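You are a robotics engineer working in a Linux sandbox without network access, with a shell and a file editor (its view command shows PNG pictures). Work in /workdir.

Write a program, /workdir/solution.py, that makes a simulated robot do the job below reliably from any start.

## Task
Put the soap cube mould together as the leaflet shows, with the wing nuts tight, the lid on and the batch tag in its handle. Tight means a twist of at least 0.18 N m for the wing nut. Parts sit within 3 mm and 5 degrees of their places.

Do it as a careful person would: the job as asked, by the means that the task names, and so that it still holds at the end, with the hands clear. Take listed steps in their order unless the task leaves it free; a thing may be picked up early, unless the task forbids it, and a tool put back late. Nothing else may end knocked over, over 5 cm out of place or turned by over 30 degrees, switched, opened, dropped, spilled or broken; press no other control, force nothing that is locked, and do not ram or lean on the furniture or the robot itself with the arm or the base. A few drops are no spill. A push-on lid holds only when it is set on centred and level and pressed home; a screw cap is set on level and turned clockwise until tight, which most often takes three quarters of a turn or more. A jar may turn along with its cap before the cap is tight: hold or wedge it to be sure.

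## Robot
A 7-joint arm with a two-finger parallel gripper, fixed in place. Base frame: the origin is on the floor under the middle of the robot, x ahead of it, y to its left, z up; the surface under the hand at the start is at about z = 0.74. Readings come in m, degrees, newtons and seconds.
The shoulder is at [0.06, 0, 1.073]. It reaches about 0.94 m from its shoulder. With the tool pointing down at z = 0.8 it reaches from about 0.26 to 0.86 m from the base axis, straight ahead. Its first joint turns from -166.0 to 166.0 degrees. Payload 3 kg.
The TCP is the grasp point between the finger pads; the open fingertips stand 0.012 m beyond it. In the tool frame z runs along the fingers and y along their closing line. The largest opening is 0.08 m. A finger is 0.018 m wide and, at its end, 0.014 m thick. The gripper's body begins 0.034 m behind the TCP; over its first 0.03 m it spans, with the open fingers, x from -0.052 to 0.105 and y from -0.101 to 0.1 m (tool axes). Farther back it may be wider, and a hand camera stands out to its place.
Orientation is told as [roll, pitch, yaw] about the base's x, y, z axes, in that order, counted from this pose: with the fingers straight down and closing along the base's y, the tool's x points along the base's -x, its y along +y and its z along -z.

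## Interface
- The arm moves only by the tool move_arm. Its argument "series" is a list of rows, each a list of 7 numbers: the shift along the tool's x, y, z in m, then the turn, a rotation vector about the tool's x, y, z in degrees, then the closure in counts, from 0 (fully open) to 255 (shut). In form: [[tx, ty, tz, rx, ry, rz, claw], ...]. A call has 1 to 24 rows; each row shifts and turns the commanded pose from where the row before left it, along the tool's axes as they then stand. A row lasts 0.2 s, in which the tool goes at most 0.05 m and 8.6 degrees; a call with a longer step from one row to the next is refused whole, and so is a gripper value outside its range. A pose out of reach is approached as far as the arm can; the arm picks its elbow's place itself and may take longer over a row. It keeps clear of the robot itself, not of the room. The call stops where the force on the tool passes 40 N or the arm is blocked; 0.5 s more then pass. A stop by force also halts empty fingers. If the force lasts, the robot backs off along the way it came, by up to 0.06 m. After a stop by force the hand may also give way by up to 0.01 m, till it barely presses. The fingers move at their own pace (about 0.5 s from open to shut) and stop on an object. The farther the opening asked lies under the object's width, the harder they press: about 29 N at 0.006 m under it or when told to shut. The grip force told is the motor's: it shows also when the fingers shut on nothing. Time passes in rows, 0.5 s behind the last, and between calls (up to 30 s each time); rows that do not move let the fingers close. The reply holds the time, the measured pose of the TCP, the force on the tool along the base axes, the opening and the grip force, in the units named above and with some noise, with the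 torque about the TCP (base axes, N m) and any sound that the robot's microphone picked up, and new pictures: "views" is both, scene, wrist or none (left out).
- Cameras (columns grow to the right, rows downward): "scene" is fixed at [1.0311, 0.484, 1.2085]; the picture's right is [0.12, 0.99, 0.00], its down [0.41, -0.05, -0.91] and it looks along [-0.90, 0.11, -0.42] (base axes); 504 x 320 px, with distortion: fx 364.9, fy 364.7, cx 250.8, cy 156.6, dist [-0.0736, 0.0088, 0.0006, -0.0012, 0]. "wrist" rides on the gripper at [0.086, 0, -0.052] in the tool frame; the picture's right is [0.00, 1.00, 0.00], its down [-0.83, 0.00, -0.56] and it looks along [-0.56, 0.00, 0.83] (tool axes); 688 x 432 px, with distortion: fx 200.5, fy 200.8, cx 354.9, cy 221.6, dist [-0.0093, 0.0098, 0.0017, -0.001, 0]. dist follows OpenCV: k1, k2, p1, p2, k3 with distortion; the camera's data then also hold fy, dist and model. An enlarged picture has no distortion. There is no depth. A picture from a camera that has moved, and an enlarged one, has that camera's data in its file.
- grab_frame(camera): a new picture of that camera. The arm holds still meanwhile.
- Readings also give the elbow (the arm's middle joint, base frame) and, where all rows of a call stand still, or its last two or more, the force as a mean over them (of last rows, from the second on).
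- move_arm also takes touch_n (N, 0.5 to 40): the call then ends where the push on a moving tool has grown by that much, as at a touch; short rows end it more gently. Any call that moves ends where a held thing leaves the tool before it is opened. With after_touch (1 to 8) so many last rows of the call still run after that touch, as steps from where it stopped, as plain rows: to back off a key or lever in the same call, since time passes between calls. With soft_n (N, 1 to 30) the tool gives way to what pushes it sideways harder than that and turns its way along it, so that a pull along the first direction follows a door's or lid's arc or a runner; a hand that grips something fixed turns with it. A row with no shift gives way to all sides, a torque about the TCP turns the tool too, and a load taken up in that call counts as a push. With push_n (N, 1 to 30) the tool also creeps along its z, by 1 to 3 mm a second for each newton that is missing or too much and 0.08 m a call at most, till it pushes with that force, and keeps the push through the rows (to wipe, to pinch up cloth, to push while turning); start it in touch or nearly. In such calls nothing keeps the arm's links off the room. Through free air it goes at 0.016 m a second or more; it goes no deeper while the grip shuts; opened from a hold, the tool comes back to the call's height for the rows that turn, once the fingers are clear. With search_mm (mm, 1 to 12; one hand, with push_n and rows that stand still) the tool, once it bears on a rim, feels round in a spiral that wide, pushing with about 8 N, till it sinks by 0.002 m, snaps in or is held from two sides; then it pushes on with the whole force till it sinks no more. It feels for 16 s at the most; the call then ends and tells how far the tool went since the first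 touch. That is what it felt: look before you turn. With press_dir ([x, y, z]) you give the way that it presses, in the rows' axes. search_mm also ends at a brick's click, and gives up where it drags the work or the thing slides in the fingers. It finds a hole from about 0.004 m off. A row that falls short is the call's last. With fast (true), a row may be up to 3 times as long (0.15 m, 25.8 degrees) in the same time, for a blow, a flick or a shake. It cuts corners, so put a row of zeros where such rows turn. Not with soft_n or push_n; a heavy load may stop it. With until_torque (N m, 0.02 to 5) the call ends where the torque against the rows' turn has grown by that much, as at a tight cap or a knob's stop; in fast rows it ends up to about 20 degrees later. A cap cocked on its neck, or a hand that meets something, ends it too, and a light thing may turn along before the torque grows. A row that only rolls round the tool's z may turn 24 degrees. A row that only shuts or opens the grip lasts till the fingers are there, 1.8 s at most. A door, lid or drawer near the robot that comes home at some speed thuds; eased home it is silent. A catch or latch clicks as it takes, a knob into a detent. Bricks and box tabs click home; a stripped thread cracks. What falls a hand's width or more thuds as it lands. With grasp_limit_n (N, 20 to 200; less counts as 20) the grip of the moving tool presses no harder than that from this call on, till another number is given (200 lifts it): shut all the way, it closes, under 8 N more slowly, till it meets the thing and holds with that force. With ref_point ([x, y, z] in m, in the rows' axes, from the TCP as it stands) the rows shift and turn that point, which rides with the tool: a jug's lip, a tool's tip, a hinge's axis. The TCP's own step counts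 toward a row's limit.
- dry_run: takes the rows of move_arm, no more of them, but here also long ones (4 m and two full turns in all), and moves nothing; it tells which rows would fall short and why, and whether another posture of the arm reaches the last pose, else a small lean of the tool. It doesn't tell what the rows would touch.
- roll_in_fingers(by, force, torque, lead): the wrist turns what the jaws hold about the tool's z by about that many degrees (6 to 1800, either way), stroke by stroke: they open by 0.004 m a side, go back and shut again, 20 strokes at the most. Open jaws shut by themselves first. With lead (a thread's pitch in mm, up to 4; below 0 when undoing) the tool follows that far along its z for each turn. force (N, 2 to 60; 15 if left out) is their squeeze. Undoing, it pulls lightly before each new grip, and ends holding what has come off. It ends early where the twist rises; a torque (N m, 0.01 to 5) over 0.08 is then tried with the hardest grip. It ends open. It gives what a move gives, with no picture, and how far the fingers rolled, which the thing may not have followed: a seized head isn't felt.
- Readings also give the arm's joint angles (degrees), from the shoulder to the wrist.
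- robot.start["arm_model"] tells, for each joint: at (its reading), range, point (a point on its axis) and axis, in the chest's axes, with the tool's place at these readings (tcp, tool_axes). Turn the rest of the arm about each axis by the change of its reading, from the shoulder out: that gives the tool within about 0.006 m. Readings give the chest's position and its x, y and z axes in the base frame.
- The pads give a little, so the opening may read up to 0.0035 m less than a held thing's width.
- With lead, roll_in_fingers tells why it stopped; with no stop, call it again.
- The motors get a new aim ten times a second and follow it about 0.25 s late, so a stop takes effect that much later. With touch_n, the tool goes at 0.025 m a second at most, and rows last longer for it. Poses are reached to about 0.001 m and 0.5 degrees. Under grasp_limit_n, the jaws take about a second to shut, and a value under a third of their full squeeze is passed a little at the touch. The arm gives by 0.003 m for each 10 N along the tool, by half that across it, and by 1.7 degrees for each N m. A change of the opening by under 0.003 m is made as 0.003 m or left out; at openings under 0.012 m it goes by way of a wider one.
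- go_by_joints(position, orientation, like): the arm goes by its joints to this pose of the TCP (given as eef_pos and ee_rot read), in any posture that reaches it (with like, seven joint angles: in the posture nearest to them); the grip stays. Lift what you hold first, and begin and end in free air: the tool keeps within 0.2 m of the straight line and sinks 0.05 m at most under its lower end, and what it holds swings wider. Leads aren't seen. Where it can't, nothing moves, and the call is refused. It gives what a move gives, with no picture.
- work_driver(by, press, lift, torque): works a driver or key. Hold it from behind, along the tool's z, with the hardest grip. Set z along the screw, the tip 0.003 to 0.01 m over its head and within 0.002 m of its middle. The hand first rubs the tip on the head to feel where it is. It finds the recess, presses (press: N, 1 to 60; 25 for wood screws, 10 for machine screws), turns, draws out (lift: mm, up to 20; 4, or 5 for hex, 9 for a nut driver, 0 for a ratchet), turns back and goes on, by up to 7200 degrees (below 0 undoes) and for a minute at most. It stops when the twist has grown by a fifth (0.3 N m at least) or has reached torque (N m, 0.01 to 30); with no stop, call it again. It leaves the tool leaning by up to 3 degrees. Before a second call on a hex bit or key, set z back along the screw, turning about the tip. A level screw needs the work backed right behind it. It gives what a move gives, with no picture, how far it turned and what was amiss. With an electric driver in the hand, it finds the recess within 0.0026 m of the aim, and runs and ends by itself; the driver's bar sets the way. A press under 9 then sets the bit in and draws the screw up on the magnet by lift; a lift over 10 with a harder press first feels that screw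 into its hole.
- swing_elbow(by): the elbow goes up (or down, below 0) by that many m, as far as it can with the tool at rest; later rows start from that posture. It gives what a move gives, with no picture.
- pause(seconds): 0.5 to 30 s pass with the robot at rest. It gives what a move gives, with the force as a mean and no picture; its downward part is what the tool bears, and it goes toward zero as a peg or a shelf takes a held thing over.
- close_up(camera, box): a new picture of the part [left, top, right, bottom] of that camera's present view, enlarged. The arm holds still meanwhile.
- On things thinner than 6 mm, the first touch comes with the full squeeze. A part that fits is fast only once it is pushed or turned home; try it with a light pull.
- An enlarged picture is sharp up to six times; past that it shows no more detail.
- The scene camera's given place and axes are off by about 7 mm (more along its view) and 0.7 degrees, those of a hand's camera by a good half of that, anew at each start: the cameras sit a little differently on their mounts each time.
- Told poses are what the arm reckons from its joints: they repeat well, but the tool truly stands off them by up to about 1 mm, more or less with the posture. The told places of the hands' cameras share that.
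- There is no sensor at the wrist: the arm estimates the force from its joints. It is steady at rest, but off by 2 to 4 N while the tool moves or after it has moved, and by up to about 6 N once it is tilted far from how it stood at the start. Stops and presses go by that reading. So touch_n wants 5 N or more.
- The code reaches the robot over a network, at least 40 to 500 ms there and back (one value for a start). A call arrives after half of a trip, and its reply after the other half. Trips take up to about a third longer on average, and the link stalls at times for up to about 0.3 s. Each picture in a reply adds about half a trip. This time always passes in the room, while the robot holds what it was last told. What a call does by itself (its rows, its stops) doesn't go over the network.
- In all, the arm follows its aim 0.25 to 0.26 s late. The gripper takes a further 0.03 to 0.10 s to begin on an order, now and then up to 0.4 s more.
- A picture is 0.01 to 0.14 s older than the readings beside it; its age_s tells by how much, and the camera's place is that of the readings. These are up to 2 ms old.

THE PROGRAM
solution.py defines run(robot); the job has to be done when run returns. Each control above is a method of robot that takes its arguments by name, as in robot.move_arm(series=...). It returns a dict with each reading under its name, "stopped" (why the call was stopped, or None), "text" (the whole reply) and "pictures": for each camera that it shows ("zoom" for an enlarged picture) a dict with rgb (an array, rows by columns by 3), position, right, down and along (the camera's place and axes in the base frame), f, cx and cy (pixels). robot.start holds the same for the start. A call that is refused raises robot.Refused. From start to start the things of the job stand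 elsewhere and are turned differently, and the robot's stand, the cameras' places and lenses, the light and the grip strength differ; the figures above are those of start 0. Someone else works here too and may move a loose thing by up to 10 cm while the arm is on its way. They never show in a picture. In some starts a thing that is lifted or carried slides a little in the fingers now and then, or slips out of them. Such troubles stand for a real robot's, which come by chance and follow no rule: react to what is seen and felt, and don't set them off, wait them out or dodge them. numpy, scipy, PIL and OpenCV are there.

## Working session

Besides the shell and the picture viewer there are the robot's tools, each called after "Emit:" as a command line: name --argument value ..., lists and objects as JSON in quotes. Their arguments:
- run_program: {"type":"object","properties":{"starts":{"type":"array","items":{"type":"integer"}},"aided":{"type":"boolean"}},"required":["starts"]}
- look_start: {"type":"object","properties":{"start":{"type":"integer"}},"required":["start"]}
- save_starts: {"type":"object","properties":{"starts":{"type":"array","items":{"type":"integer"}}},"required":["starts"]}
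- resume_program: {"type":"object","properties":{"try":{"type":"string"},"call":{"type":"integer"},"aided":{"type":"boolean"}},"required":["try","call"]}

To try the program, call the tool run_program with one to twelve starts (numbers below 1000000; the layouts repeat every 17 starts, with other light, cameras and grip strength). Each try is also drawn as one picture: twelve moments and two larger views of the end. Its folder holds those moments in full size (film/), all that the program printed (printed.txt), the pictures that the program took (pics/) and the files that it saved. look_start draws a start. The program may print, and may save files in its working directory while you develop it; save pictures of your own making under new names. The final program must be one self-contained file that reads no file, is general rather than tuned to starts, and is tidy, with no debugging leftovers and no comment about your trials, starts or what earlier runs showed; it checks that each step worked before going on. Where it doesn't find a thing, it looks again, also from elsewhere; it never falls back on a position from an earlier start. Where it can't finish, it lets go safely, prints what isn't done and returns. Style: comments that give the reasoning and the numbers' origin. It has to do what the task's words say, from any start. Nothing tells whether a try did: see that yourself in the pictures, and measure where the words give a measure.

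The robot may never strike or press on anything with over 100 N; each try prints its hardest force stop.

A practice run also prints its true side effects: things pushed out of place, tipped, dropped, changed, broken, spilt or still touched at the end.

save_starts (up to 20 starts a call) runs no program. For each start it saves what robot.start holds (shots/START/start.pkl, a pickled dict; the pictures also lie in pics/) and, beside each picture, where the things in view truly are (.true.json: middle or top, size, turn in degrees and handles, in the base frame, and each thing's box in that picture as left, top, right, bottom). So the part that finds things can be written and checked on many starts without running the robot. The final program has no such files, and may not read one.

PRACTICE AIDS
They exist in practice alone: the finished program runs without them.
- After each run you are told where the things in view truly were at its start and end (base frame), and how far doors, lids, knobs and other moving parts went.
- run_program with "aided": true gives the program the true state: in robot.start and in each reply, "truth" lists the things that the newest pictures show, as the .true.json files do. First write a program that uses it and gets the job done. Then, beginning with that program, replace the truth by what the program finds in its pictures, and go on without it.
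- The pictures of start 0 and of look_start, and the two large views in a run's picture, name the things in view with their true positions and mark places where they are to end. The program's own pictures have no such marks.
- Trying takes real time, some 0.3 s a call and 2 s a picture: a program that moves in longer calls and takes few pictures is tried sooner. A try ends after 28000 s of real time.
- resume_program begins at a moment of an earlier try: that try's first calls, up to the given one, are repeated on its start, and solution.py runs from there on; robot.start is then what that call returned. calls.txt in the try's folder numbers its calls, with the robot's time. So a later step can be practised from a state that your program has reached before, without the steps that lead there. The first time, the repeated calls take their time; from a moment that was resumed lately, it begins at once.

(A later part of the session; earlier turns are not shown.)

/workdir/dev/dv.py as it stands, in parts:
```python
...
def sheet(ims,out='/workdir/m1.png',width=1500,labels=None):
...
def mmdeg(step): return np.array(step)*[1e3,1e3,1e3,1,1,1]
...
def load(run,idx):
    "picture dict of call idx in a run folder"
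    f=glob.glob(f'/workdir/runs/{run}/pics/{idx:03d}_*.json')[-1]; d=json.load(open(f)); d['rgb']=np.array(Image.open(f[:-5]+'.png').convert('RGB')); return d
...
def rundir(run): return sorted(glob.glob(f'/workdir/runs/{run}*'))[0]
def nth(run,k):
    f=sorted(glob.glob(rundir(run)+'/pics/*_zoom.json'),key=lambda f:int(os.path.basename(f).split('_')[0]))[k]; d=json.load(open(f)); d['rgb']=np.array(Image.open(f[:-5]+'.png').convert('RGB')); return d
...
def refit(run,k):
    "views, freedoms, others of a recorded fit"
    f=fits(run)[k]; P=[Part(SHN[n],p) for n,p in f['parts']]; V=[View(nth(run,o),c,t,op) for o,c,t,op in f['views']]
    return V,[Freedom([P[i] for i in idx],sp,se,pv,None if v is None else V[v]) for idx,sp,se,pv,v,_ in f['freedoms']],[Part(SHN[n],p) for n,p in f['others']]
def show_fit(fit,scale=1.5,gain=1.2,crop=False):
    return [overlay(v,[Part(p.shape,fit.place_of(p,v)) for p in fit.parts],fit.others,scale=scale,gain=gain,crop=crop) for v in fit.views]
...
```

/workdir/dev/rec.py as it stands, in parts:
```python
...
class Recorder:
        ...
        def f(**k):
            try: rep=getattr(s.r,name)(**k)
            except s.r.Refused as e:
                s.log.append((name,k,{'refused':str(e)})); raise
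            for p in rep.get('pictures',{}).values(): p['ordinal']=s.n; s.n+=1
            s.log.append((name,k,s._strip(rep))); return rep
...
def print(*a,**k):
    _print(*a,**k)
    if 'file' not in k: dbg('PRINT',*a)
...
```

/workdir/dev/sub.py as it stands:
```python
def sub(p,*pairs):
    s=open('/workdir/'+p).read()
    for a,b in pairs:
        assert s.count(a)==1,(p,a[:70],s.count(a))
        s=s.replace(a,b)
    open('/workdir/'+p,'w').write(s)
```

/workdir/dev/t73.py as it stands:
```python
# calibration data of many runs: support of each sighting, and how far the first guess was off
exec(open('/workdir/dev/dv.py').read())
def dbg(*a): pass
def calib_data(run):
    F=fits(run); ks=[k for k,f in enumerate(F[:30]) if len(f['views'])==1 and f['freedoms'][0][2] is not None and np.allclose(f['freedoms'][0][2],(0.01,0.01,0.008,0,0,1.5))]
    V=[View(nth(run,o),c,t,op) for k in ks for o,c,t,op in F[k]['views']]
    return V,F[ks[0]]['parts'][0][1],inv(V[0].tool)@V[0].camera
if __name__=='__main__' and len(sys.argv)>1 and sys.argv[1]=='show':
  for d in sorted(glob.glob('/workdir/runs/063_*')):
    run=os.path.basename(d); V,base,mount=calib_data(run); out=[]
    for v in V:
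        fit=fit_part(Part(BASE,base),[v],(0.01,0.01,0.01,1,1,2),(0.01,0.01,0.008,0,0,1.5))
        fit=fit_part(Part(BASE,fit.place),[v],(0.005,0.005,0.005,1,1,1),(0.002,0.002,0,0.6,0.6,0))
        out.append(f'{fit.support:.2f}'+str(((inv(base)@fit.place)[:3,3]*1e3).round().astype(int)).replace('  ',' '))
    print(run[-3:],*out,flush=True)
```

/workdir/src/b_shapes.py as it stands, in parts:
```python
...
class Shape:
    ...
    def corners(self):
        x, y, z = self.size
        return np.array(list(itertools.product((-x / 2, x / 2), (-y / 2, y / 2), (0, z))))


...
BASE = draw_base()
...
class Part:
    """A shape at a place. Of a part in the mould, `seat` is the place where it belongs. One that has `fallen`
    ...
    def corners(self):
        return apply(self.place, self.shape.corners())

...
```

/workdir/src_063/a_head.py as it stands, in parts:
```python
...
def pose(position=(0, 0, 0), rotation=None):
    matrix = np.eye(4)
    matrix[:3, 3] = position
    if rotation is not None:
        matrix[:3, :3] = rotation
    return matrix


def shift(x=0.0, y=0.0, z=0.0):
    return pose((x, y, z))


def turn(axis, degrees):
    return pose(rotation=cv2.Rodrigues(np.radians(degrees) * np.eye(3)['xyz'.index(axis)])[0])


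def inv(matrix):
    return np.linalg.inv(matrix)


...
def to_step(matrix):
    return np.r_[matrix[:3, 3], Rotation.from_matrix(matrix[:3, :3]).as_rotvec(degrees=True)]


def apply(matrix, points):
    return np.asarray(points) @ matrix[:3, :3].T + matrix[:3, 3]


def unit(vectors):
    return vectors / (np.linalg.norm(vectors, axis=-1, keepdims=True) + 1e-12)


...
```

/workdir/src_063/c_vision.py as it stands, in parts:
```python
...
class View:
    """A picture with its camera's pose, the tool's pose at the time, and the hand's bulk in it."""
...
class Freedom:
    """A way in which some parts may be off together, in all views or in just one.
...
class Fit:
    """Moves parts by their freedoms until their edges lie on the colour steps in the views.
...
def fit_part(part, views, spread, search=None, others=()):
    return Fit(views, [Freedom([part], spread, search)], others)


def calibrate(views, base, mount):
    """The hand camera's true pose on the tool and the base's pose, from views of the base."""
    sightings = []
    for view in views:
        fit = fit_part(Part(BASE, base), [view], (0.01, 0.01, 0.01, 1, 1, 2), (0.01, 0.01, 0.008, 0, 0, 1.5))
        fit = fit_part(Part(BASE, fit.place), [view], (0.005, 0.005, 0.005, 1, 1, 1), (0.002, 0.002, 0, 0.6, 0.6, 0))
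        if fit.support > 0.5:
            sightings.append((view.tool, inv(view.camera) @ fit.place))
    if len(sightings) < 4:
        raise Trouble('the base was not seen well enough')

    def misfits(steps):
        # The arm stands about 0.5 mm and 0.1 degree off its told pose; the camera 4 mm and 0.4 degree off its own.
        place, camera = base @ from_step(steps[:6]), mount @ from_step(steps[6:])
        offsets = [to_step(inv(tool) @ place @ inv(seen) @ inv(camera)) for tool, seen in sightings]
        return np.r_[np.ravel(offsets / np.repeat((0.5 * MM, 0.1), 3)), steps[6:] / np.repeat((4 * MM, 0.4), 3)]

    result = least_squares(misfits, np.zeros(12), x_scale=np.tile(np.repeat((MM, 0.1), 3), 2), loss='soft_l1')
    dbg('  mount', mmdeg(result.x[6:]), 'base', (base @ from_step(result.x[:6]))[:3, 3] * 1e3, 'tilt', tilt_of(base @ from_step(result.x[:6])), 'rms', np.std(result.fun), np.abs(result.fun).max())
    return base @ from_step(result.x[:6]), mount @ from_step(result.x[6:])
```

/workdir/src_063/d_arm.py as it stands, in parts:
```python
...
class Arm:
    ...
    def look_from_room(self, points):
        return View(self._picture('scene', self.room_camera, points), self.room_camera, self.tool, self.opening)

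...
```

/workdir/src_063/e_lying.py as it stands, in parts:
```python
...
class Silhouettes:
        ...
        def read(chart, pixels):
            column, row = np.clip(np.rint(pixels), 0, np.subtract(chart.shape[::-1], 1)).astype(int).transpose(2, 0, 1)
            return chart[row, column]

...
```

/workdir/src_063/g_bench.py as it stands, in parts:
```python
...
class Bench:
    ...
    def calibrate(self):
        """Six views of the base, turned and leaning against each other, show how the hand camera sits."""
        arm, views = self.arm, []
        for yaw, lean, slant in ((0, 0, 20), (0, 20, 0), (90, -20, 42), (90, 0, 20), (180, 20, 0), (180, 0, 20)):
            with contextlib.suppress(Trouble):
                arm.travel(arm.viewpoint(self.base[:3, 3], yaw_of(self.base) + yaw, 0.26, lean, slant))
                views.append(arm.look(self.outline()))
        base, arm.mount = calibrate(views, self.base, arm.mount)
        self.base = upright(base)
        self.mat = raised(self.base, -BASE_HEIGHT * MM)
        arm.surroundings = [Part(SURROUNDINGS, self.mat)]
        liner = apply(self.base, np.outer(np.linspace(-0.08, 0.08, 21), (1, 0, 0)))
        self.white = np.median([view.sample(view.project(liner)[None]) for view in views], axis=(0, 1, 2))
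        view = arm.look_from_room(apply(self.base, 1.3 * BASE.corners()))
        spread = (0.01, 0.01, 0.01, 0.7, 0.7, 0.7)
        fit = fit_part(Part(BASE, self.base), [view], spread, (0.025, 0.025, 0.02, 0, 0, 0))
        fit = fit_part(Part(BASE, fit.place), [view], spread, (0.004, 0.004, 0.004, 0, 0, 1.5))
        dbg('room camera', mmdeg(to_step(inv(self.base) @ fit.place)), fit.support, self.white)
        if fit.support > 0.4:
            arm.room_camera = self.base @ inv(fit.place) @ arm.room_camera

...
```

View /workdir/runs/063_start131/film.png

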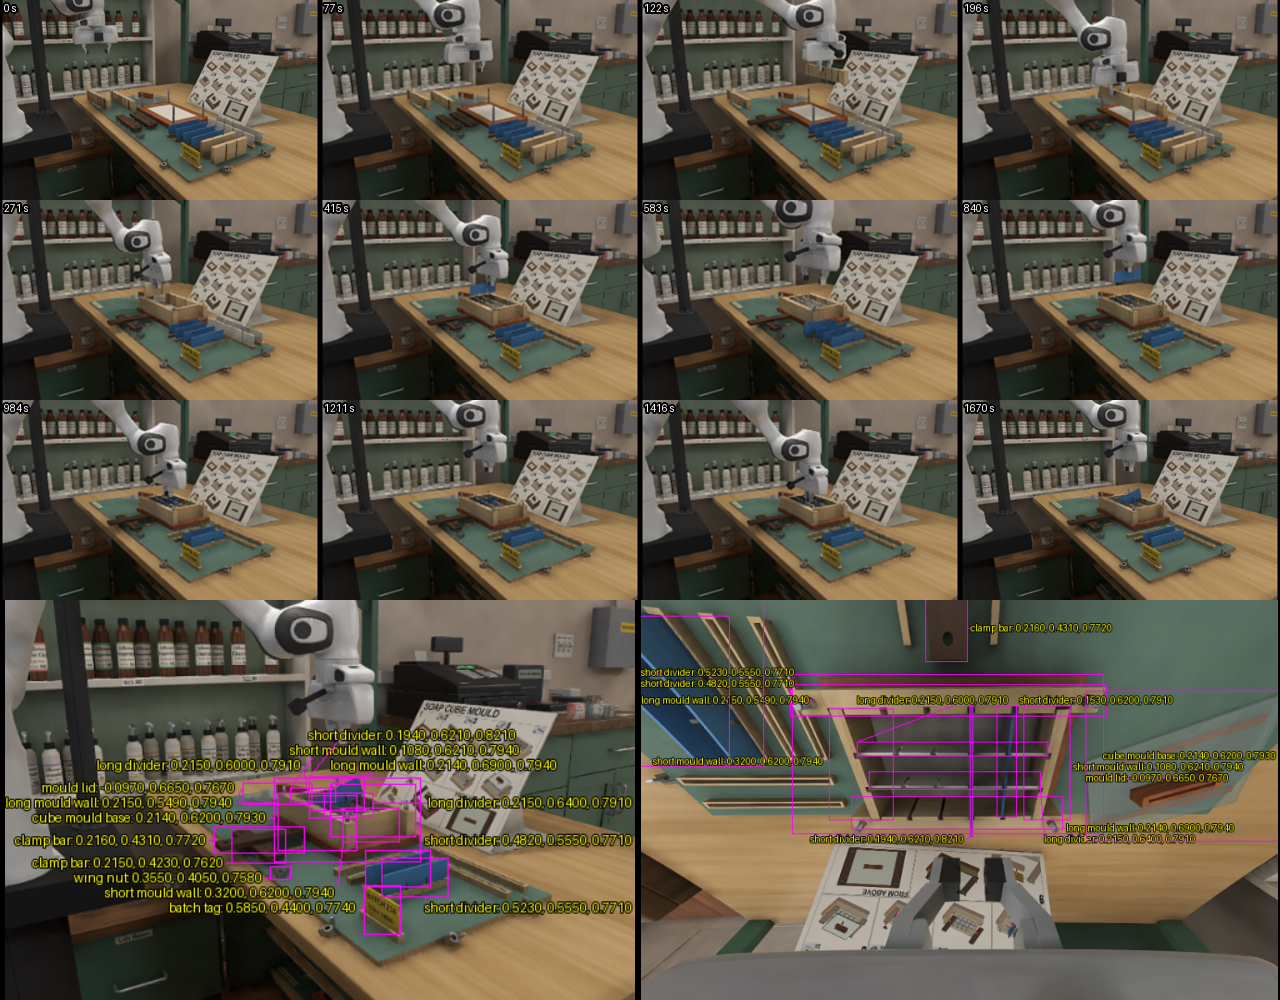

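```bash
cd /workdir && grep -n "LINER\b.*=\|DIVIDER_HEIGHT.*=\|WALL_HEIGHT.*=\|CROSS_\|GROOVE\|SHORT_DIVIDER =\|LONG_DIVIDER =\|LONG_WALL =" src/b_shapes.py | cut -c1-200; grep -n "def draw_divider" -A16 src/b_shapes.py; grep -n "def draw_wall" -A24 src/b_shapes.py; python3 - <<'E'
exec(open('/workdir/dev/dv.py').read())
ims=[]
for k in (153,361):
    V,Fr,O=refit('063_start131',k); f=Fit(V,Fr,O); print(k,[mmdeg(x.step).round(2) for x in (Fr[0],Fr[1],Fr[-1])], Fr[-1].doubt*1e3)
    ims+=show_fit(f,scale=1.3,crop=False)
sheet(ims,width=1600)
E
```

```text
82:CROSS_X = (-61.1, -20.4, 20.4, 61.1)  # where the short dividers stand: five cells along the mould
83:CROSS_Y = (-20.5, 20.5)               # where the long dividers stand: three cells across it
85:END_GROOVE_X = 106.2                  # the middle of the grooves that take the short walls
86:WALL_HEIGHT, BAR_HEIGHT, BASE_HEIGHT, LINER = 50.0, 10.0, 20.0, 0.7
87:DIVIDER_HEIGHT, RIB_HEIGHT, LID_HEIGHT, SLOT_DEPTH = 44.0, 6.0, 36.0, 13.8
135:    shape = draw_wall('long wall', 276, 20, [[-x for x in wide[::-1]], *map(slot, CROSS_X), wide], 6.0)
222:LONG_WALL = draw_long_wall()
223:SHORT_WALL = draw_wall('short wall', 129.7, 11.7, [slot(y) for y in CROSS_Y], 4.5, bevel=2.0)
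224:LONG_DIVIDER = draw_divider('long divider', 207, CROSS_X, slots_up=True)
225:SHORT_DIVIDER = draw_divider('short divider', 130, CROSS_Y, slots_up=False)
141:def draw_divider(name, length, crossings, slots_up):
142-    """A 3 mm plate, 44 mm high, slotted to half its height."""
143-    shape = Shape(name, (length, 3, 44))
144-    half = length / 2
145-    spine, rim = (0, 44) if slots_up else (44, 0)
146-    throat = rim + (-3 if slots_up else 3)
147-    shape.block((-half, half), (-1.5, 1.5), (spine, 22))
148-    outline = [(half, spine), (-half, spine)]
149-    for mouth_0, side_0, side_1, mouth_1 in teeth(half, [slot(x) for x in crossings]):
150-        shape.block((mouth_0, mouth_1), (-1.5, 1.5), (spine, rim))
151-        outline += [(side_0, 22), (side_0, throat), (mouth_0, rim), (mouth_1, rim), (side_1, throat), (side_1, 22)]
152-    for y in (-1.5, 1.5):
153-        shape.loop([(x, y, z) for x, z in outline])
154-    for x, z in outline:
155-        if z == 44:
156-            shape.line((x, -1.5, z), (x, 1.5, z))
157-    return shape
101:def draw_wall(name, length, thickness, cuts, depth, bevel=0.0):
102-    """A wall with upright grooves in its -y face; they widen in their top 4 mm. Its ends may be bevelled in their last 4 mm."""
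103-    shape = Shape(name, (length, thickness, WALL_HEIGHT))
104-    half, back, top, throat = length / 2, thickness / 2, WALL_HEIGHT, WALL_HEIGHT - THROAT
105-    floor = depth - back
106-
107-    def flank(side, mouth):
108-        """The corners (x, z) of an end or of a groove's side, from the foot up."""
109-        heel = np.clip(side, bevel - half, half - bevel)
110-        return [(heel, 0), *[(side, THROAT)] * int(heel != side), *[(side, throat)] * int(mouth != side), (mouth, top)]
111-
112-    def piece(flanks, ys, face):
113-        shape.solid([(x, y, z) for corners in flanks for x, z in corners for y in ys])
114-        for corners in flanks:
115-            for (x0, z0), (x1, z1) in zip(corners, corners[1:]):
116-                shape.line((x0, face, z0), (x1, face, z1))
117-
118-    piece([flank(x, x) for x in (-half, half)], (floor, back), back)
119-    outline, foot = [(half, back, top), (-half, back, top)], [(half - bevel, back, 0), (bevel - half, back, 0)]
120-    for mouth_0, side_0, side_1, mouth_1 in teeth(half, cuts):
121-        flanks = flank(side_0, mouth_0), flank(side_1, mouth_1)
122-        piece(flanks, (-back, floor + 1), -back)
123-        for corners, end, z in ((outline, -1, top), (foot, 0, 0)):
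124-            corners += [(flanks[k][end][0], y, z) for k, y in ((0, floor), (0, -back), (1, -back), (1, floor))]
125-        for side, mouth in ((side_0, mouth_0), (side_1, mouth_1)):
153 [array([-0.01,  0.17,  0.2 ,  0.01, -0.07,  0.01]), array([-1.22,  1.38, -1.58,  0.11, -0.17, -0.19]), array([-0.29,  0.01, -0.39,  0.03,  0.88,  0.04])] [  0.21   0.12   0.17 144.45 154.35  82.91]
361 [array([ 0.05, -0.21,  0.13, -0.07, -0.01,  0.06]), array([-1.29,  1.11, -1.24,  0.16, -0.14, -0.04]), array([-0.81,  0.33, -1.55, -0.24,  0.15, -0.03])] [  0.53   0.26   0.19 367.31 257.42 137.55]
```

View /workdir/m1.png

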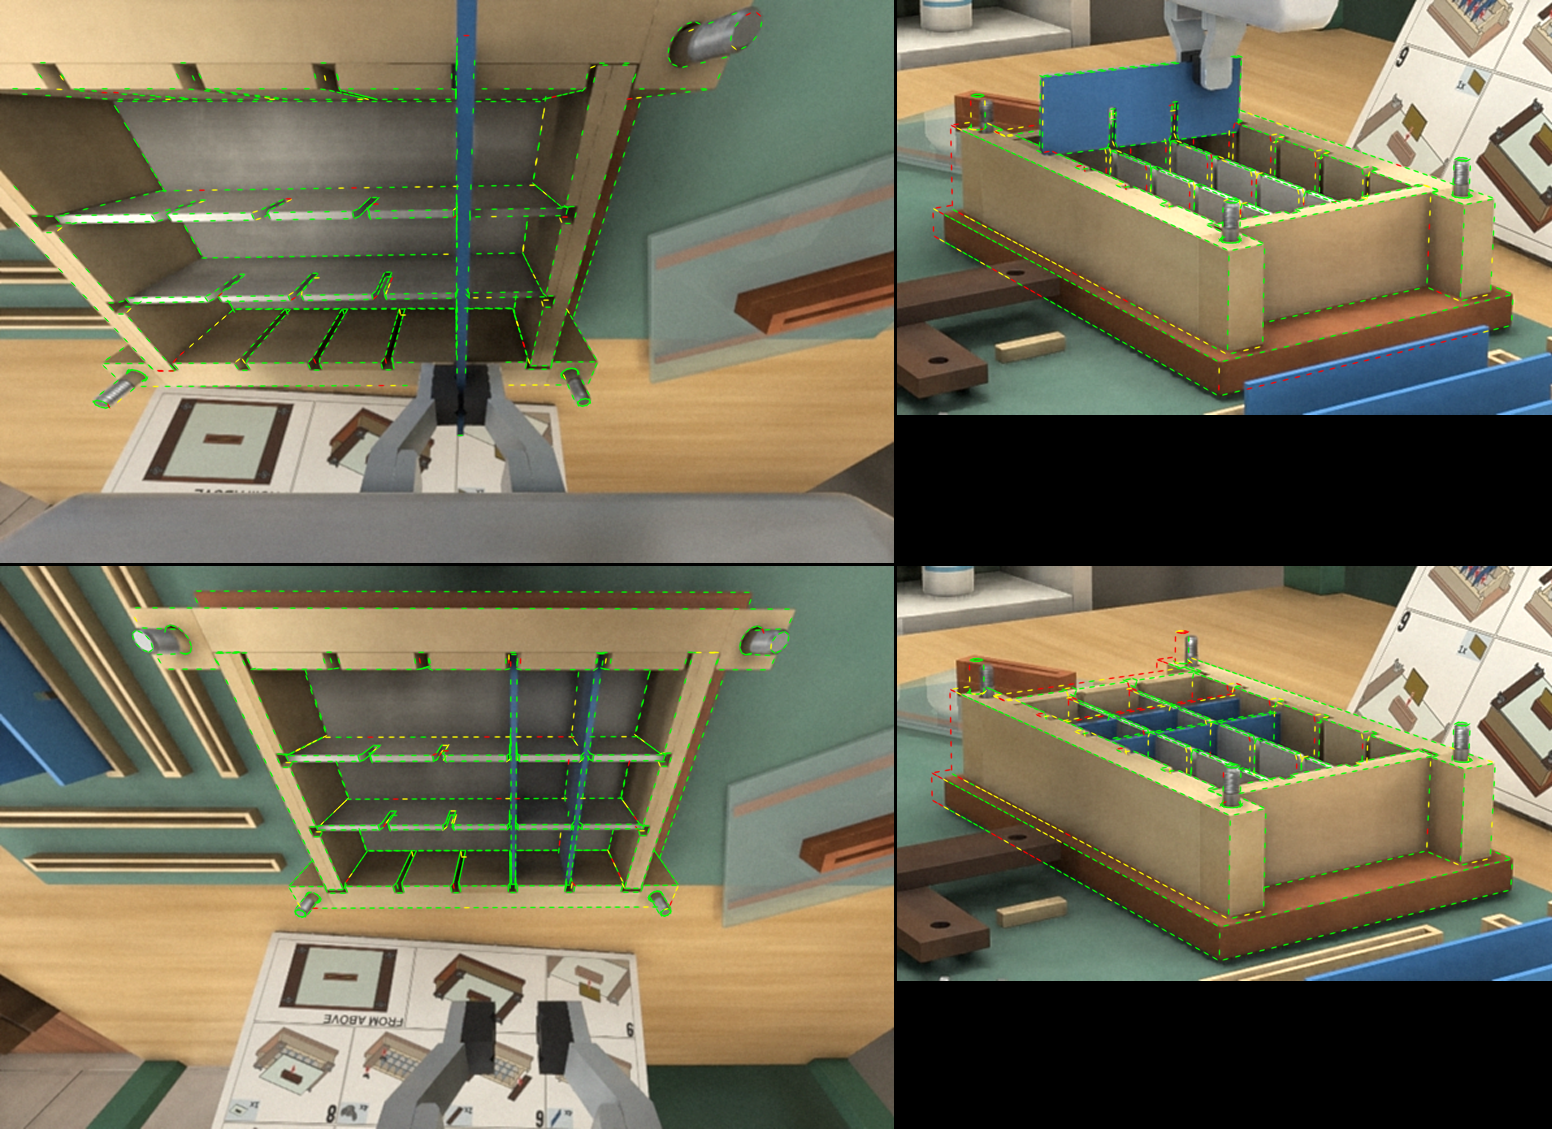

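```bash
cd /workdir && for d in runs/063_* runs/057_* runs/054_*; do echo -n "${d##*start} "; grep -h "room camera" $d/dbg.txt | sed 's/.*room camera//; s/\[[^]]*\]$//' | tr -s ' ' | tr '\n' ' '; echo " downs $(grep -c '  down ' $d/dbg.txt)"; done
```

```text
121  [ -9.83 -18.22 6.42 -0.26 -0.02 0.97] 0.91   downs 25
122  [ 9.24 5.9 -3.81 -0.02 -0.57 -0.37] 0.88   downs 26
123  [-1.96 -1.4 0.81 -0.02 -0.13 -0.11] 0.87   downs 29
124  [10.56 -0.4 4.61 -0.03 0.04 -0.31] 0.91   downs 28
125  [-3.86 9.53 -6.85 -0.12 -0.12 0.08] 0.86   downs 26
126  [ 14.83 -1.16 -11.46 -0.48 -0.89 -0.45] 0.88   downs 26
127  [-3.86 4.49 12.86 -0.11 0.47 -0.21] 0.85   downs 27
128  [-3.92 10.23 16.33 -0.53 0.39 -0.04] 0.84   downs 24
129  [-13.89 0.74 -1.38 0.55 -0.14 0.54] 0.94   downs 26
130  [ 1.72 14.55 4.07 0.11 0.11 -0.77] 0.9   downs 27
131  [ 2.16 14.9 -7.41 -0.24 0.15 0.36] 0.67   downs 288
132  [14.03 21.77 -1.77 0.06 0.16 -0.24] 0.7   downs 30
109  [ -8.26 -9.18 -11.27 -0.45 -0.33 0.23] 0.92   downs 27
110  [ -2.08 -10.71 -2.77 -0.14 0.35 0.1 ] 0.81   downs 26
111  [ -3.1 -18.31 11.8 0.12 0.48 0.78] 0.84   downs 27
112  [-0.49 -4.73 -3.29 0.26 -0.62 0.12] 0.91   downs 53
113  [ 2.07 5.21 -20.54 -0.2 -0.95 -0.24] 0.85   downs 25
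114  [-2.99 -8.42 4.63 -0.12 0.01 0.48] 0.9   downs 25
115  [-18.83 -7.29 -11.11 0.15 -0.77 0.18] 0.84   downs 29
116  [-2.56 2.24 -7.08 0.24 -0.35 0.07] 0.89   downs 28
117  [-12.46 3.25 6.32 -0.21 0.9 0.09] 0.89   downs 25
118  [ 31.37 -15.43 -21.51 -0.7 -0.76 -0.11] 0.9   downs 27
119  [-1.34 11.69 -1.96 -0.15 -0.01 -0.41] 0.9   downs 27
120  [ 1.33 -12.37 -8.59 -0.34 -0.34 0.65] 0.89   downs 27
100  [ 2.35 8.56 3.44 0.49 0.12 -0.62] 0.91   downs 23
101  [-11.85 -2.56 7.91 -0.13 0.53 0.18] 0.84   downs 28
102  [-6.66 -3.61 22.4 0.29 1.04 0.35] 0.82   downs 28
103  [-1.3 1.32 -9.39 -0.05 -0.24 0.04] 0.88   downs 27
104  [ 3.97 -1.58 9.7 0.85 0.03 0.27] 0.92   downs 26
105  [ 1.31 4.36 16.74 0.64 0.13 -0.2 ] 0.89   downs 26
106  [-6.37 -4.68 -5.09 -0.92 0.04 -0.07] 0.82   downs 26
107  [-10.1 -2.87 18.86 0.36 0.52 0.45] 0.85   downs 27
108  [ 1.32 -5.99 14.41 -0.04 0.43 0.21] 0.88   downs 26
97  [-8.2 1.08 2.7 -0.08 0.43 0.32] 0.9   downs 26
98  [ 1.24 -3.9 -4.58 -0.61 -0.14 0.19] 0.89   downs 25
99  [ -0.33 -8.41 -14.99 -0.4 -0.52 -0.17] 0.84   downs 27
```

```bash
cd /workdir && cat > dev/t74.py <<'E'
# room camera calibration variants
exec(open('/workdir/dev/dv.py').read())
def dbg(*a): pass
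def data(run):
    F=fits(run); k=next(k for k,f in enumerate(F[:40]) if f['freedoms'][0][2] is not None and np.allclose(f['freedoms'][0][2],(0.025,0.025,0.02,0,0,0)))
    o,c,t,op=F[k]['views'][0]; return View(nth(run,o),c,t,op),F[k]['parts'][0][1]
spread=(0.01,0.01,0.01,0.7,0.7,0.7)
def old(view,base):
    fit=fit_part(Part(BASE,base),[view],spread,(0.025,0.025,0.02,0,0,0))
    return fit_part(Part(BASE,fit.place),[view],spread,(0.004,0.004,0.004,0,0,1.5))
def new(view,base):
    fits=[]
    for depth in (-0.04,-0.02,0,0.02,0.04):
        place=shift(*depth*view.camera[:3,2])@base
        for search in ((0.04,0.04,0,0,0,0),(0.003,0.003,0.008,0,0,1.5),None,None):
            fit=Fit([view],[Freedom([Part(BASE,place)],(0.015,0.015,0.015,0.7,0.7,0.7),search,pose(place[:3,3],view.camera[:3,:3]))]); place=fit.place
        fits.append(fit)
    return max(fits,key=lambda f:f.support),fits
if __name__=='__main__' and len(sys.argv)>2:
  runs=[os.path.basename(d) for p in sys.argv[2:] for d in sorted(glob.glob('/workdir/runs/'+p+'_*'))][int(sys.argv[1])::2]
  for run in runs:
    try: view,base=data(run)
    except Exception as e: continue
    a=old(view,base); t=time.process_time(); b,fs=new(view,base); t=time.process_time()-t
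    cam=lambda f:(inv(view.camera)@f.place)[:3,3]*1e3-(inv(view.camera)@base)[:3,3]*1e3
    print(run[:3],run.split('start')[1],f'{a.support:.2f} {b.support:.2f}',cam(a).round().astype(int),cam(b).round().astype(int),*[f'{f.support:.2f}' for f in fs],f'{t:.1f}s',flush=True)
E
python3 dev/t74.py 0 063 057 > /tmp/a0.txt & python3 dev/t74.py 1 063 057 > /tmp/a1.txt; wait; cat /tmp/a0.txt /tmp/a1.txt | sort | tr -s ' '
```

```text
057 109 0.92 0.92 [-12 11 3] [-12 11 3] 0.92 0.59 0.92 0.92 0.77 1.1s
057 110 0.81 0.81 [-10 3 -2] [-10 3 -2] 0.53 0.81 0.81 0.72 0.57 1.1s
057 111 0.84 0.84 [-18 -10 -7] [-18 -10 -7] 0.55 0.84 0.75 0.54 0.51 1.0s
057 112 0.91 0.91 [-4 4 -2] [-4 4 -2] 0.60 0.91 0.91 0.91 0.56 1.0s
057 113 0.85 0.85 [ 5 20 5] [ 5 20 5] 0.63 0.69 0.85 0.85 0.59 1.2s
057 114 0.90 0.90 [-9 -4 -2] [-9 -4 -2] 0.55 0.90 0.90 0.59 0.55 1.1s
057 115 0.84 0.84 [-9 6 20] [-9 6 20] 0.47 0.50 0.84 0.84 0.84 1.0s
057 116 0.89 0.89 [1 5 6] [1 5 6] 0.57 0.89 0.89 0.89 0.54 1.1s
057 117 0.89 0.89 [ -2 -11 9] [ -2 -11 9] 0.55 0.89 0.89 0.89 0.89 1.2s
057 118 0.90 0.91 [ -3 34 -22] [ -3 34 -23] 0.91 0.91 0.91 0.91 0.51 1.1s
057 119 0.90 0.90 [11 0 5] [11 0 5] 0.54 0.56 0.90 0.90 0.54 1.2s
057 120 0.89 0.89 [-9 11 -5] [-9 11 -5] 0.58 0.59 0.89 0.89 0.59 1.2s
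063 121 0.91 0.91 [-21 -5 -4] [-21 -5 -4] 0.55 0.91 0.91 0.74 0.91 1.2s
063 122 0.88 0.88 [ 9 7 -4] [ 9 7 -4] 0.54 0.71 0.88 0.88 0.50 1.1s
063 123 0.87 0.87 [-2 -1 1] [-2 -1 1] 0.52 0.87 0.87 0.87 0.49 1.1s
063 124 0.91 0.91 [ 8 -1 -9] [ 8 -1 -9] 0.75 0.91 0.91 0.48 0.69 1.2s
063 125 0.86 0.86 [ 5 5 10] [ 5 5 10] 0.56 0.62 0.86 0.86 0.78 1.1s
063 126 0.88 0.88 [ 4 17 -6] [ 4 17 -6] 0.48 0.68 0.88 0.88 0.48 1.2s
063 127 0.85 0.85 [ 3 -14 1] [ 3 -14 1] 0.52 0.85 0.85 0.76 0.54 1.3s
063 128 0.84 0.84 [ 10 -17 0] [ 10 -17 0] 0.50 0.60 0.84 0.84 0.58 1.2s
063 129 0.94 0.94 [-9 -4 10] [-9 -4 10] 0.50 0.71 0.94 0.94 0.71 1.2s
063 130 0.90 0.90 [13 -6 5] [13 -6 5] 0.56 0.90 0.90 0.90 0.57 1.2s
063 131 0.67 0.70 [14 6 8] [21 9 5] 0.50 0.57 0.70 0.63 0.50 1.3s
063 132 0.70 0.84 [26 3 -2] [28 4 3] 0.51 0.70 0.84 0.51 0.48 1.2s
```

```bash
cd /workdir && python3 - <<'E'
import sys; sys.argv=['x']
exec(open('/workdir/dev/t74.py').read())
view,base=data('063_start131'); b,fs=new(view,base); ims=show_fit(b,scale=1.5)
R=[]
for depth in np.arange(-.03,.031,.006):
  for yaw in (-1,0,1):
    place=shift(*depth*view.camera[:3,2])@base@turn('z',yaw)
    for search in ((0.04,0.04,0,0,0,0),(0.003,0.003,0.004,0,0,0),None,None):
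        fit=Fit([view],[Freedom([Part(BASE,place)],(0.015,0.015,0.015,0.7,0.7,0.7),search,pose(place[:3,3],view.camera[:3,:3]))]); place=fit.place
    R.append(fit)
R.sort(key=lambda f:-f.support)
for f in R[:33:3]: print(round(f.support,2),((inv(view.camera)@f.place)[:3,3]-(inv(view.camera)@base)[:3,3])*1e3,mmdeg(to_step(inv(base)@f.place)))
ims+=show_fit(R[0],scale=1.5); sheet(ims,width=1600)
E
```

```text
0.83 [17.73  8.05 21.53] [ -6.72  24.94 -13.24   0.37  -0.55  -0.78]
0.83 [17.73  8.05 21.53] [ -6.72  24.94 -13.24   0.37  -0.55  -0.78]
0.83 [17.73  8.05 21.53] [ -6.72  24.94 -13.24   0.37  -0.55  -0.78]
0.71 [19.07  8.34 13.28] [  0.84  21.87 -11.44   0.19  -0.17  -0.09]
0.7 [20.7   8.75  4.76] [ 8.81 18.89 -9.67  0.    0.31  0.76]
0.7 [20.7   8.75  4.8 ] [ 8.77 18.9  -9.68  0.01  0.31  0.75]
0.65 [14.14  6.94 35.2 ] [-20.11  28.96 -15.63   0.64   0.37   0.91]
0.58 [ 27.71  10.78 -25.47] [37.83  9.28 -3.98 -0.58  0.48  1.  ]
0.57 [ 29.72  12.06 -17.75] [32.79 14.73 -7.17 -0.24  0.14  0.35]
0.57 [ 29.76  12.07 -18.  ] [33.03 14.63 -7.12 -0.25  0.11  0.32]
0.57 [ 29.76  12.07 -17.99] [33.02 14.63 -7.12 -0.25  0.12  0.32]
```

View /workdir/m1.png

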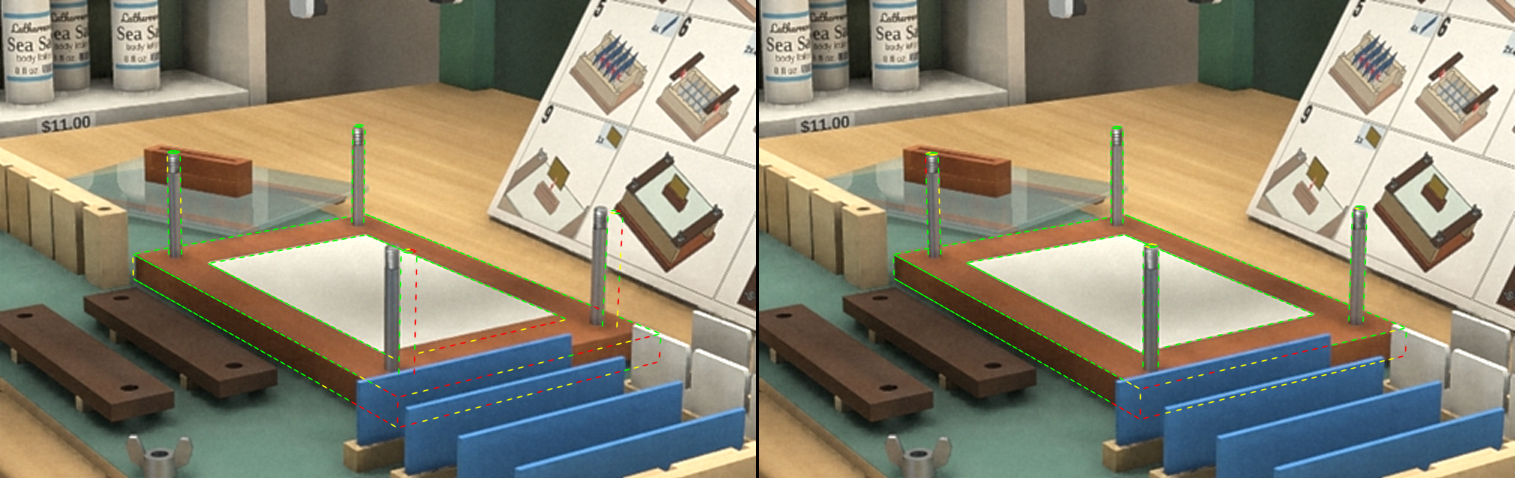

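```bash
cd /workdir && cat > dev/t75.py <<'E'
import sys; A=sys.argv; sys.argv=['x']
exec(open('/workdir/dev/t74.py').read())
def refine(view,place,searches):
    for search in searches:
        fit=fit_part(Part(BASE,place),[view],(0.01,0.01,0.01,0.7,0.7,0.7),search); place=fit.place
    return fit
def v1(view,base,n=9,far=.04):
    rough=fit_part(Part(BASE,base),[view],(0.015,0.015,0.015,0.7,0.7,0.7),(0.035,0.035,0.03,0,0,0)).place
    sight=unit(rough[:3,3]-view.eye)
    return [refine(view,shift(*d*sight)@rough,((0.008,0.008,0.004,0,0,2),None)) for d in np.linspace(-far,far,n)]
def v2(view,base):
    sight=unit(base[:3,3]-view.eye); out=[]
    for d in np.linspace(-.04,.04,9):
        place=shift(*d*sight)@base
        place=Fit([view],[Freedom([Part(BASE,place)],(0.015,0.015,0.015,0.7,0.7,0.7),(0.04,0.04,0,0,0,0),pose(place[:3,3],view.camera[:3,:3]))]).place
        out.append(refine(view,place,((0.006,0.006,0.003,0,0,2),None)))
    return out
runs=[os.path.basename(d) for p in A[2:] for d in sorted(glob.glob('/workdir/runs/'+p+'_*'))][int(A[1])::2]
for run in runs:
    try: view,base=data(run)
    except Exception as e: continue
    t=time.process_time(); a=v1(view,base); t=time.process_time()-t; b=v2(view,base); o=old(view,base); best=max(f.support for f in a+b+[o])
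    print(run[:3],run.split('start')[1],f'best {best:.2f} old {o.support:.2f} hits',*[sum(f.support>best-.015 for f in x) for x in (a,b)],f'{t:.1f}s',flush=True)
E
python3 dev/t75.py 0 063 057 054 051 043 > /tmp/a0.txt & python3 dev/t75.py 1 063 057 054 051 043 > /tmp/a1.txt; wait; cat /tmp/a0.txt /tmp/a1.txt | sort > /tmp/a.txt; wc -l /tmp/a.txt; awk '$4-$6>0.015 || $8<3 || $9<3 || $4<0.8' /tmp/a.txt; awk '{a+=$8;b+=$9}END{print a/NR,b/NR}' /tmp/a.txt
```

```text
59 /tmp/a.txt
054 102 best 0.83 old 0.82 hits 7 1 1.3s
057 111 best 0.84 old 0.84 hits 7 2 1.1s
057 113 best 0.85 old 0.85 hits 6 2 1.2s
063 131 best 0.83 old 0.67 hits 8 1 1.3s
063 132 best 0.84 old 0.70 hits 6 2 1.3s
7.11864 4.42373
```

```bash
cd /workdir && cp src/c_vision.py /tmp/c_old.py && python3 - <<'E'
exec(open('/workdir/dev/sub.py').read())
sub('src/c_vision.py',('''def calibrate(views, base, mount):
    """The hand camera's true pose on the tool and the base's pose, from views of the base."""
    sightings = []
    for view in views:
        fit = fit_part(Part(BASE, base), [view], (0.01, 0.01, 0.01, 1, 1, 2), (0.01, 0.01, 0.008, 0, 0, 1.5))
        fit = fit_part(Part(BASE, fit.place), [view], (0.005, 0.005, 0.005, 1, 1, 1), (0.002, 0.002, 0, 0.6, 0.6, 0))
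        if fit.support > 0.5:
            sightings.append((view.tool, inv(view.camera) @ fit.place))
''','''def sight_base(view, guess):
    """The best fit of the base in the view of a camera that isn't calibrated, and may be 30 mm off.

    Its distance shows least. At a wrong one, some studs fit by their wrong side, so nine distances are tried.
    A true fit finds over 0.8 of the edges, and such a false one up to 0.7.
    """
    spread, fits = (0.01, 0.01, 0.01, 0.7, 0.7, 0.7), []
    rough = fit_part(Part(BASE, guess), [view], (0.015, 0.015, 0.015, 0.7, 0.7, 0.7), (0.035, 0.035, 0.03, 0, 0, 0)).place
    for depth in np.linspace(-0.04, 0.04, 9):
        place = shift(*depth * unit(rough[:3, 3] - view.eye)) @ rough
        for search in ((0.008, 0.008, 0.004, 0, 0, 2), (0.002, 0.002, 0, 0.6, 0.6, 0)):
            fit = fit_part(Part(BASE, place), [view], spread, search)
            place = fit.place
        fits.append(fit)
    return max(fits, key=lambda fit: fit.support)


def calibrate(views, base, mount):
    """The hand camera's true pose on the tool and the base's pose, from views of the base."""
    fits = {view: sight_base(view, base) for view in views}
    least = max((fit.support for fit in fits.values()), default=0) - 0.15
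    sightings = [(view.tool, inv(view.camera) @ fit.place) for view, fit in fits.items() if fit.support > max(least, 0.5)]
'''))
sub('src/g_bench.py',('''        view = arm.look_from_room(apply(self.base, 1.3 * BASE.corners()))
        spread = (0.01, 0.01, 0.01, 0.7, 0.7, 0.7)
        fit = fit_part(Part(BASE, self.base), [view], spread, (0.025, 0.025, 0.02, 0, 0, 0))
        fit = fit_part(Part(BASE, fit.place), [view], spread, (0.004, 0.004, 0.004, 0, 0, 1.5))
''','''        fit = sight_base(arm.look_from_room(apply(self.base, 1.4 * BASE.corners())), self.base)
'''))
E
cat > dev/t76.py <<'E'
import sys; A=sys.argv; sys.argv=['x']
exec(open('/workdir/dev/t73.py').read()); exec(open('/workdir/dev/t74.py').read())
import re
msg=[]
def dbg(*a): msg.append(a)
_sb=sight_base; sup=[]
def sight_base(v,g):
    f=_sb(v,g); sup.append(f.support); return f
runs=[os.path.basename(d) for p in A[2:] for d in sorted(glob.glob('/workdir/runs/'+p+'_*'))][int(A[1])::2]
for run in runs:
    try: V,base,mount=calib_data(run); view,b0=data(run)
    except Exception as e: continue
    sup.clear(); t=time.process_time(); b,m=calibrate(V,base,mount); t=time.process_time()-t
    line=next(l for l in open(rundir(run)+'/dbg.txt') if 'mount [' in l); o=np.array(re.findall(r'-?\d+\.\d*',line.split('mount')[1]),float)
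    r=sight_base(view,b0)
    print(run[:3],run.split('start')[1],f'min {min(sup[:-1]):.2f} room {r.support:.2f} old {old(view,b0).support:.2f} dmount {np.abs(msg[-1][1][:3]-o[:3]).max():.2f} {np.abs(msg[-1][1][3:]-o[3:6]).max():.2f} rms {msg[-1][-2]:.2f} {o[-2]:.2f} z {b[2,3]*1e3:.1f} {t:.0f}s',flush=True)
E
python3 dev/t76.py 0 063 057 054 051 043 > /tmp/a0.txt & python3 dev/t76.py 1 063 057 054 051 043 > /tmp/a1.txt; wait; cat /tmp/a0.txt /tmp/a1.txt | sort > /tmp/a.txt; wc -l /tmp/a.txt; awk '$4<0.84 || $6<0.82 || $6<$8-0.005 || $10>0.4 || $11>0.05 || $13>0.6' /tmp/a.txt; tail -2 /tmp/a.txt
```

```text
59 /tmp/a.txt
043 69 min 0.90 room 0.87 old 0.87 dmount 0.33 0.12 rms 0.48 0.70 z 769.6 12s
051 93 min 0.89 room 0.81 old 0.81 dmount 0.00 0.00 rms 0.51 0.51 z 769.0 11s
057 110 min 0.87 room 0.81 old 0.81 dmount 0.01 0.00 rms 0.37 0.37 z 767.9 11s
063 128 min 0.90 room 0.84 old 0.84 dmount 11.95 0.30 rms 0.57 5.19 z 768.5 11s
063 130 min 0.87 room 0.90 old 0.90 dmount 0.00 0.00 rms 0.68 0.68 z 768.5 12s
063 131 min 0.90 room 0.83 old 0.67 dmount 0.01 0.01 rms 0.47 0.47 z 768.5 11s
063 132 min 0.89 room 0.84 old 0.70 dmount 0.02 0.00 rms 0.37 0.37 z 769.2 11s
```

```bash
cd /workdir && sed -n 340,350p runs/063_start131/dbg.txt | cut -c1-170; python3 - <<'E'
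exec(open('/workdir/dev/dv.py').read())
run='063_start131'; L=pickle.load(open(rundir(run)+'/rec.pkl','rb'))
for i in range(616,640):
    n,k,r=L[i]
    if n=='move_arm': print(i,len(k['series']),k.get('touch_n'),np.round(np.array(r['eef_pos'])*1e3,1),r['ee_rot'],r['wrist_force'],r['gripper_width'],(r['stopped'] or '')[:30], 'sound' if 'sound' in r['text'] else '')
ims=[]
for i in range(618,640):
    n,k,r=L[i]
    if n=='close_up' and k['camera']=='scene': ims.append(cv2.resize(nth(run,r['pictures']['zoom']['ordinal'])['rgb'][:220,60:400],None,fx=2,fy=2,interpolation=cv2.INTER_CUBIC)); print(i)
sheet(ims[:4],width=1400)
E
```

```text
[621|359]   mould [ 0.02 -0.06  0.35  0.14 -0.04 -0.03] 0.76 | part [ 0.75 -0.02 -0.75  0.    0.08 -0.  ] 0.83 75
[621|360]   mould [ 0.01 -0.06  0.35  0.13 -0.04 -0.03] 0.76 | part [-2.57 -0.03  0.2  -0.06  0.68  0.01] 0.83 74
[621|360]   down  [-0.7  0.   0. ] [ 1.1   1.06 -0.21  0.11 -0.04 -0.16] [1.7 6.4 3.6] lowest -29.08
[625|361]   mould [ 0.05 -0.21  0.13 -0.07 -0.01  0.06] 0.76 | part [-0.81  0.33 -1.55 -0.24  0.15 -0.03] 0.9 83
[625|362]   mould [ 0.06 -0.21  0.1  -0.07 -0.    0.06] 0.76 | part [ 0.34  0.47  5.65  0.07 -0.11 -0.01] 0.83 122
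[625|362]   in seat [ 0.36 -0.04  9.55  0.07 -0.19  0.13] 0.83
[625|362] ===== again short divider grasp 0 0 0 42.0
[633|363]   mould [-0.2  -0.23  0.41 -0.02  0.02  0.03] 0.77 | part [ 0.33  0.1  -0.97  0.04  0.07  0.15] 0.77 78
[633|364]   mould [-0.21 -0.23  0.42 -0.01  0.02  0.03] 0.77 | part [-1.28  0.12 -1.48  0.1  -0.08  0.19] 0.8 70
[635|364]    stopped: stopped in row 2: the force on the tool changed by as much as was aske [ 0.4 -1.4  2.1] [ 0.12  0.17 -0.01] 1.8
[637|365]   mould [ 0.18 -0.    0.55 -0.01  0.01 -0.01] 0.78 | part [ 0.48  0.07  0.09 -0.01 -0.09 -0.02] 0.8 79
617 2 20 [194.7 648.8 856.2] [0.4, -6.5, 90.4] [1.3, 5.6, 0.8] 0.0022  
618 8 10 [194.3 648.9 819.3] [0.3, -6.4, 90.5] [2.7, 5.3, 3.0] 0.0022  
619 4 10 [194.2 648.7 812.9] [0.3, -6.4, 90.4] [1.7, 6.4, 3.6] 0.0022  
622 1 None [194.2 648.6 812.4] [0.4, -6.4, 90.4] [1.9, -0.6, 1.6] 0.0143  
623 7 None [194.7 646.3 950.3] [0.4, -6.4, 90.4] [0.7, -1.2, 0.3] 0.0143  
627 2 None [194.5 618.5 950.2] [0.2, -0.3, 90.4] [2.2, 1.2, 0.6] 0.0143  
628 1 None [194.6 618.5 950.2] [0.2, -0.3, 90.4] [2.2, 1.2, 0.7] 0.0143  
629 4 15.0 [194.7 618.9 845.9] [0.2, -0.3, 90.4] [2.3, -1.1, 1.3] 0.0143  
630 6 10 [194.4 619.  820.9] [0.2, -0.3, 90.4] [1.0, -0.2, 1.2] 0.0143  
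631 1 None [194.3 619.  820.9] [0.2, -0.3, 90.4] [1.1, -0.2, 1.2] 0.0018  
634 2 20 [194.2 618.6 823.9] [0.2, -0.3, 90.4] [0.8, -0.2, -1.1] 0.0018  
635 2 10 [194.4 619.7 820.7] [0.2, -0.3, 90.4] [0.4, -1.4, 2.1] 0.0018 stopped in row 2: the force on 
638 2 20 [194.9 619.  824.1] [0.0, 0.2, 90.9] [1.2, 2.2, -0.6] 0.0018  
639 2 10 [194.9 618.9 821. ] [0.0, 0.4, 90.9] [1.5, 0.2, 1.2] 0.0018 stopped in row 2: the force on 
621
625
633
637
```

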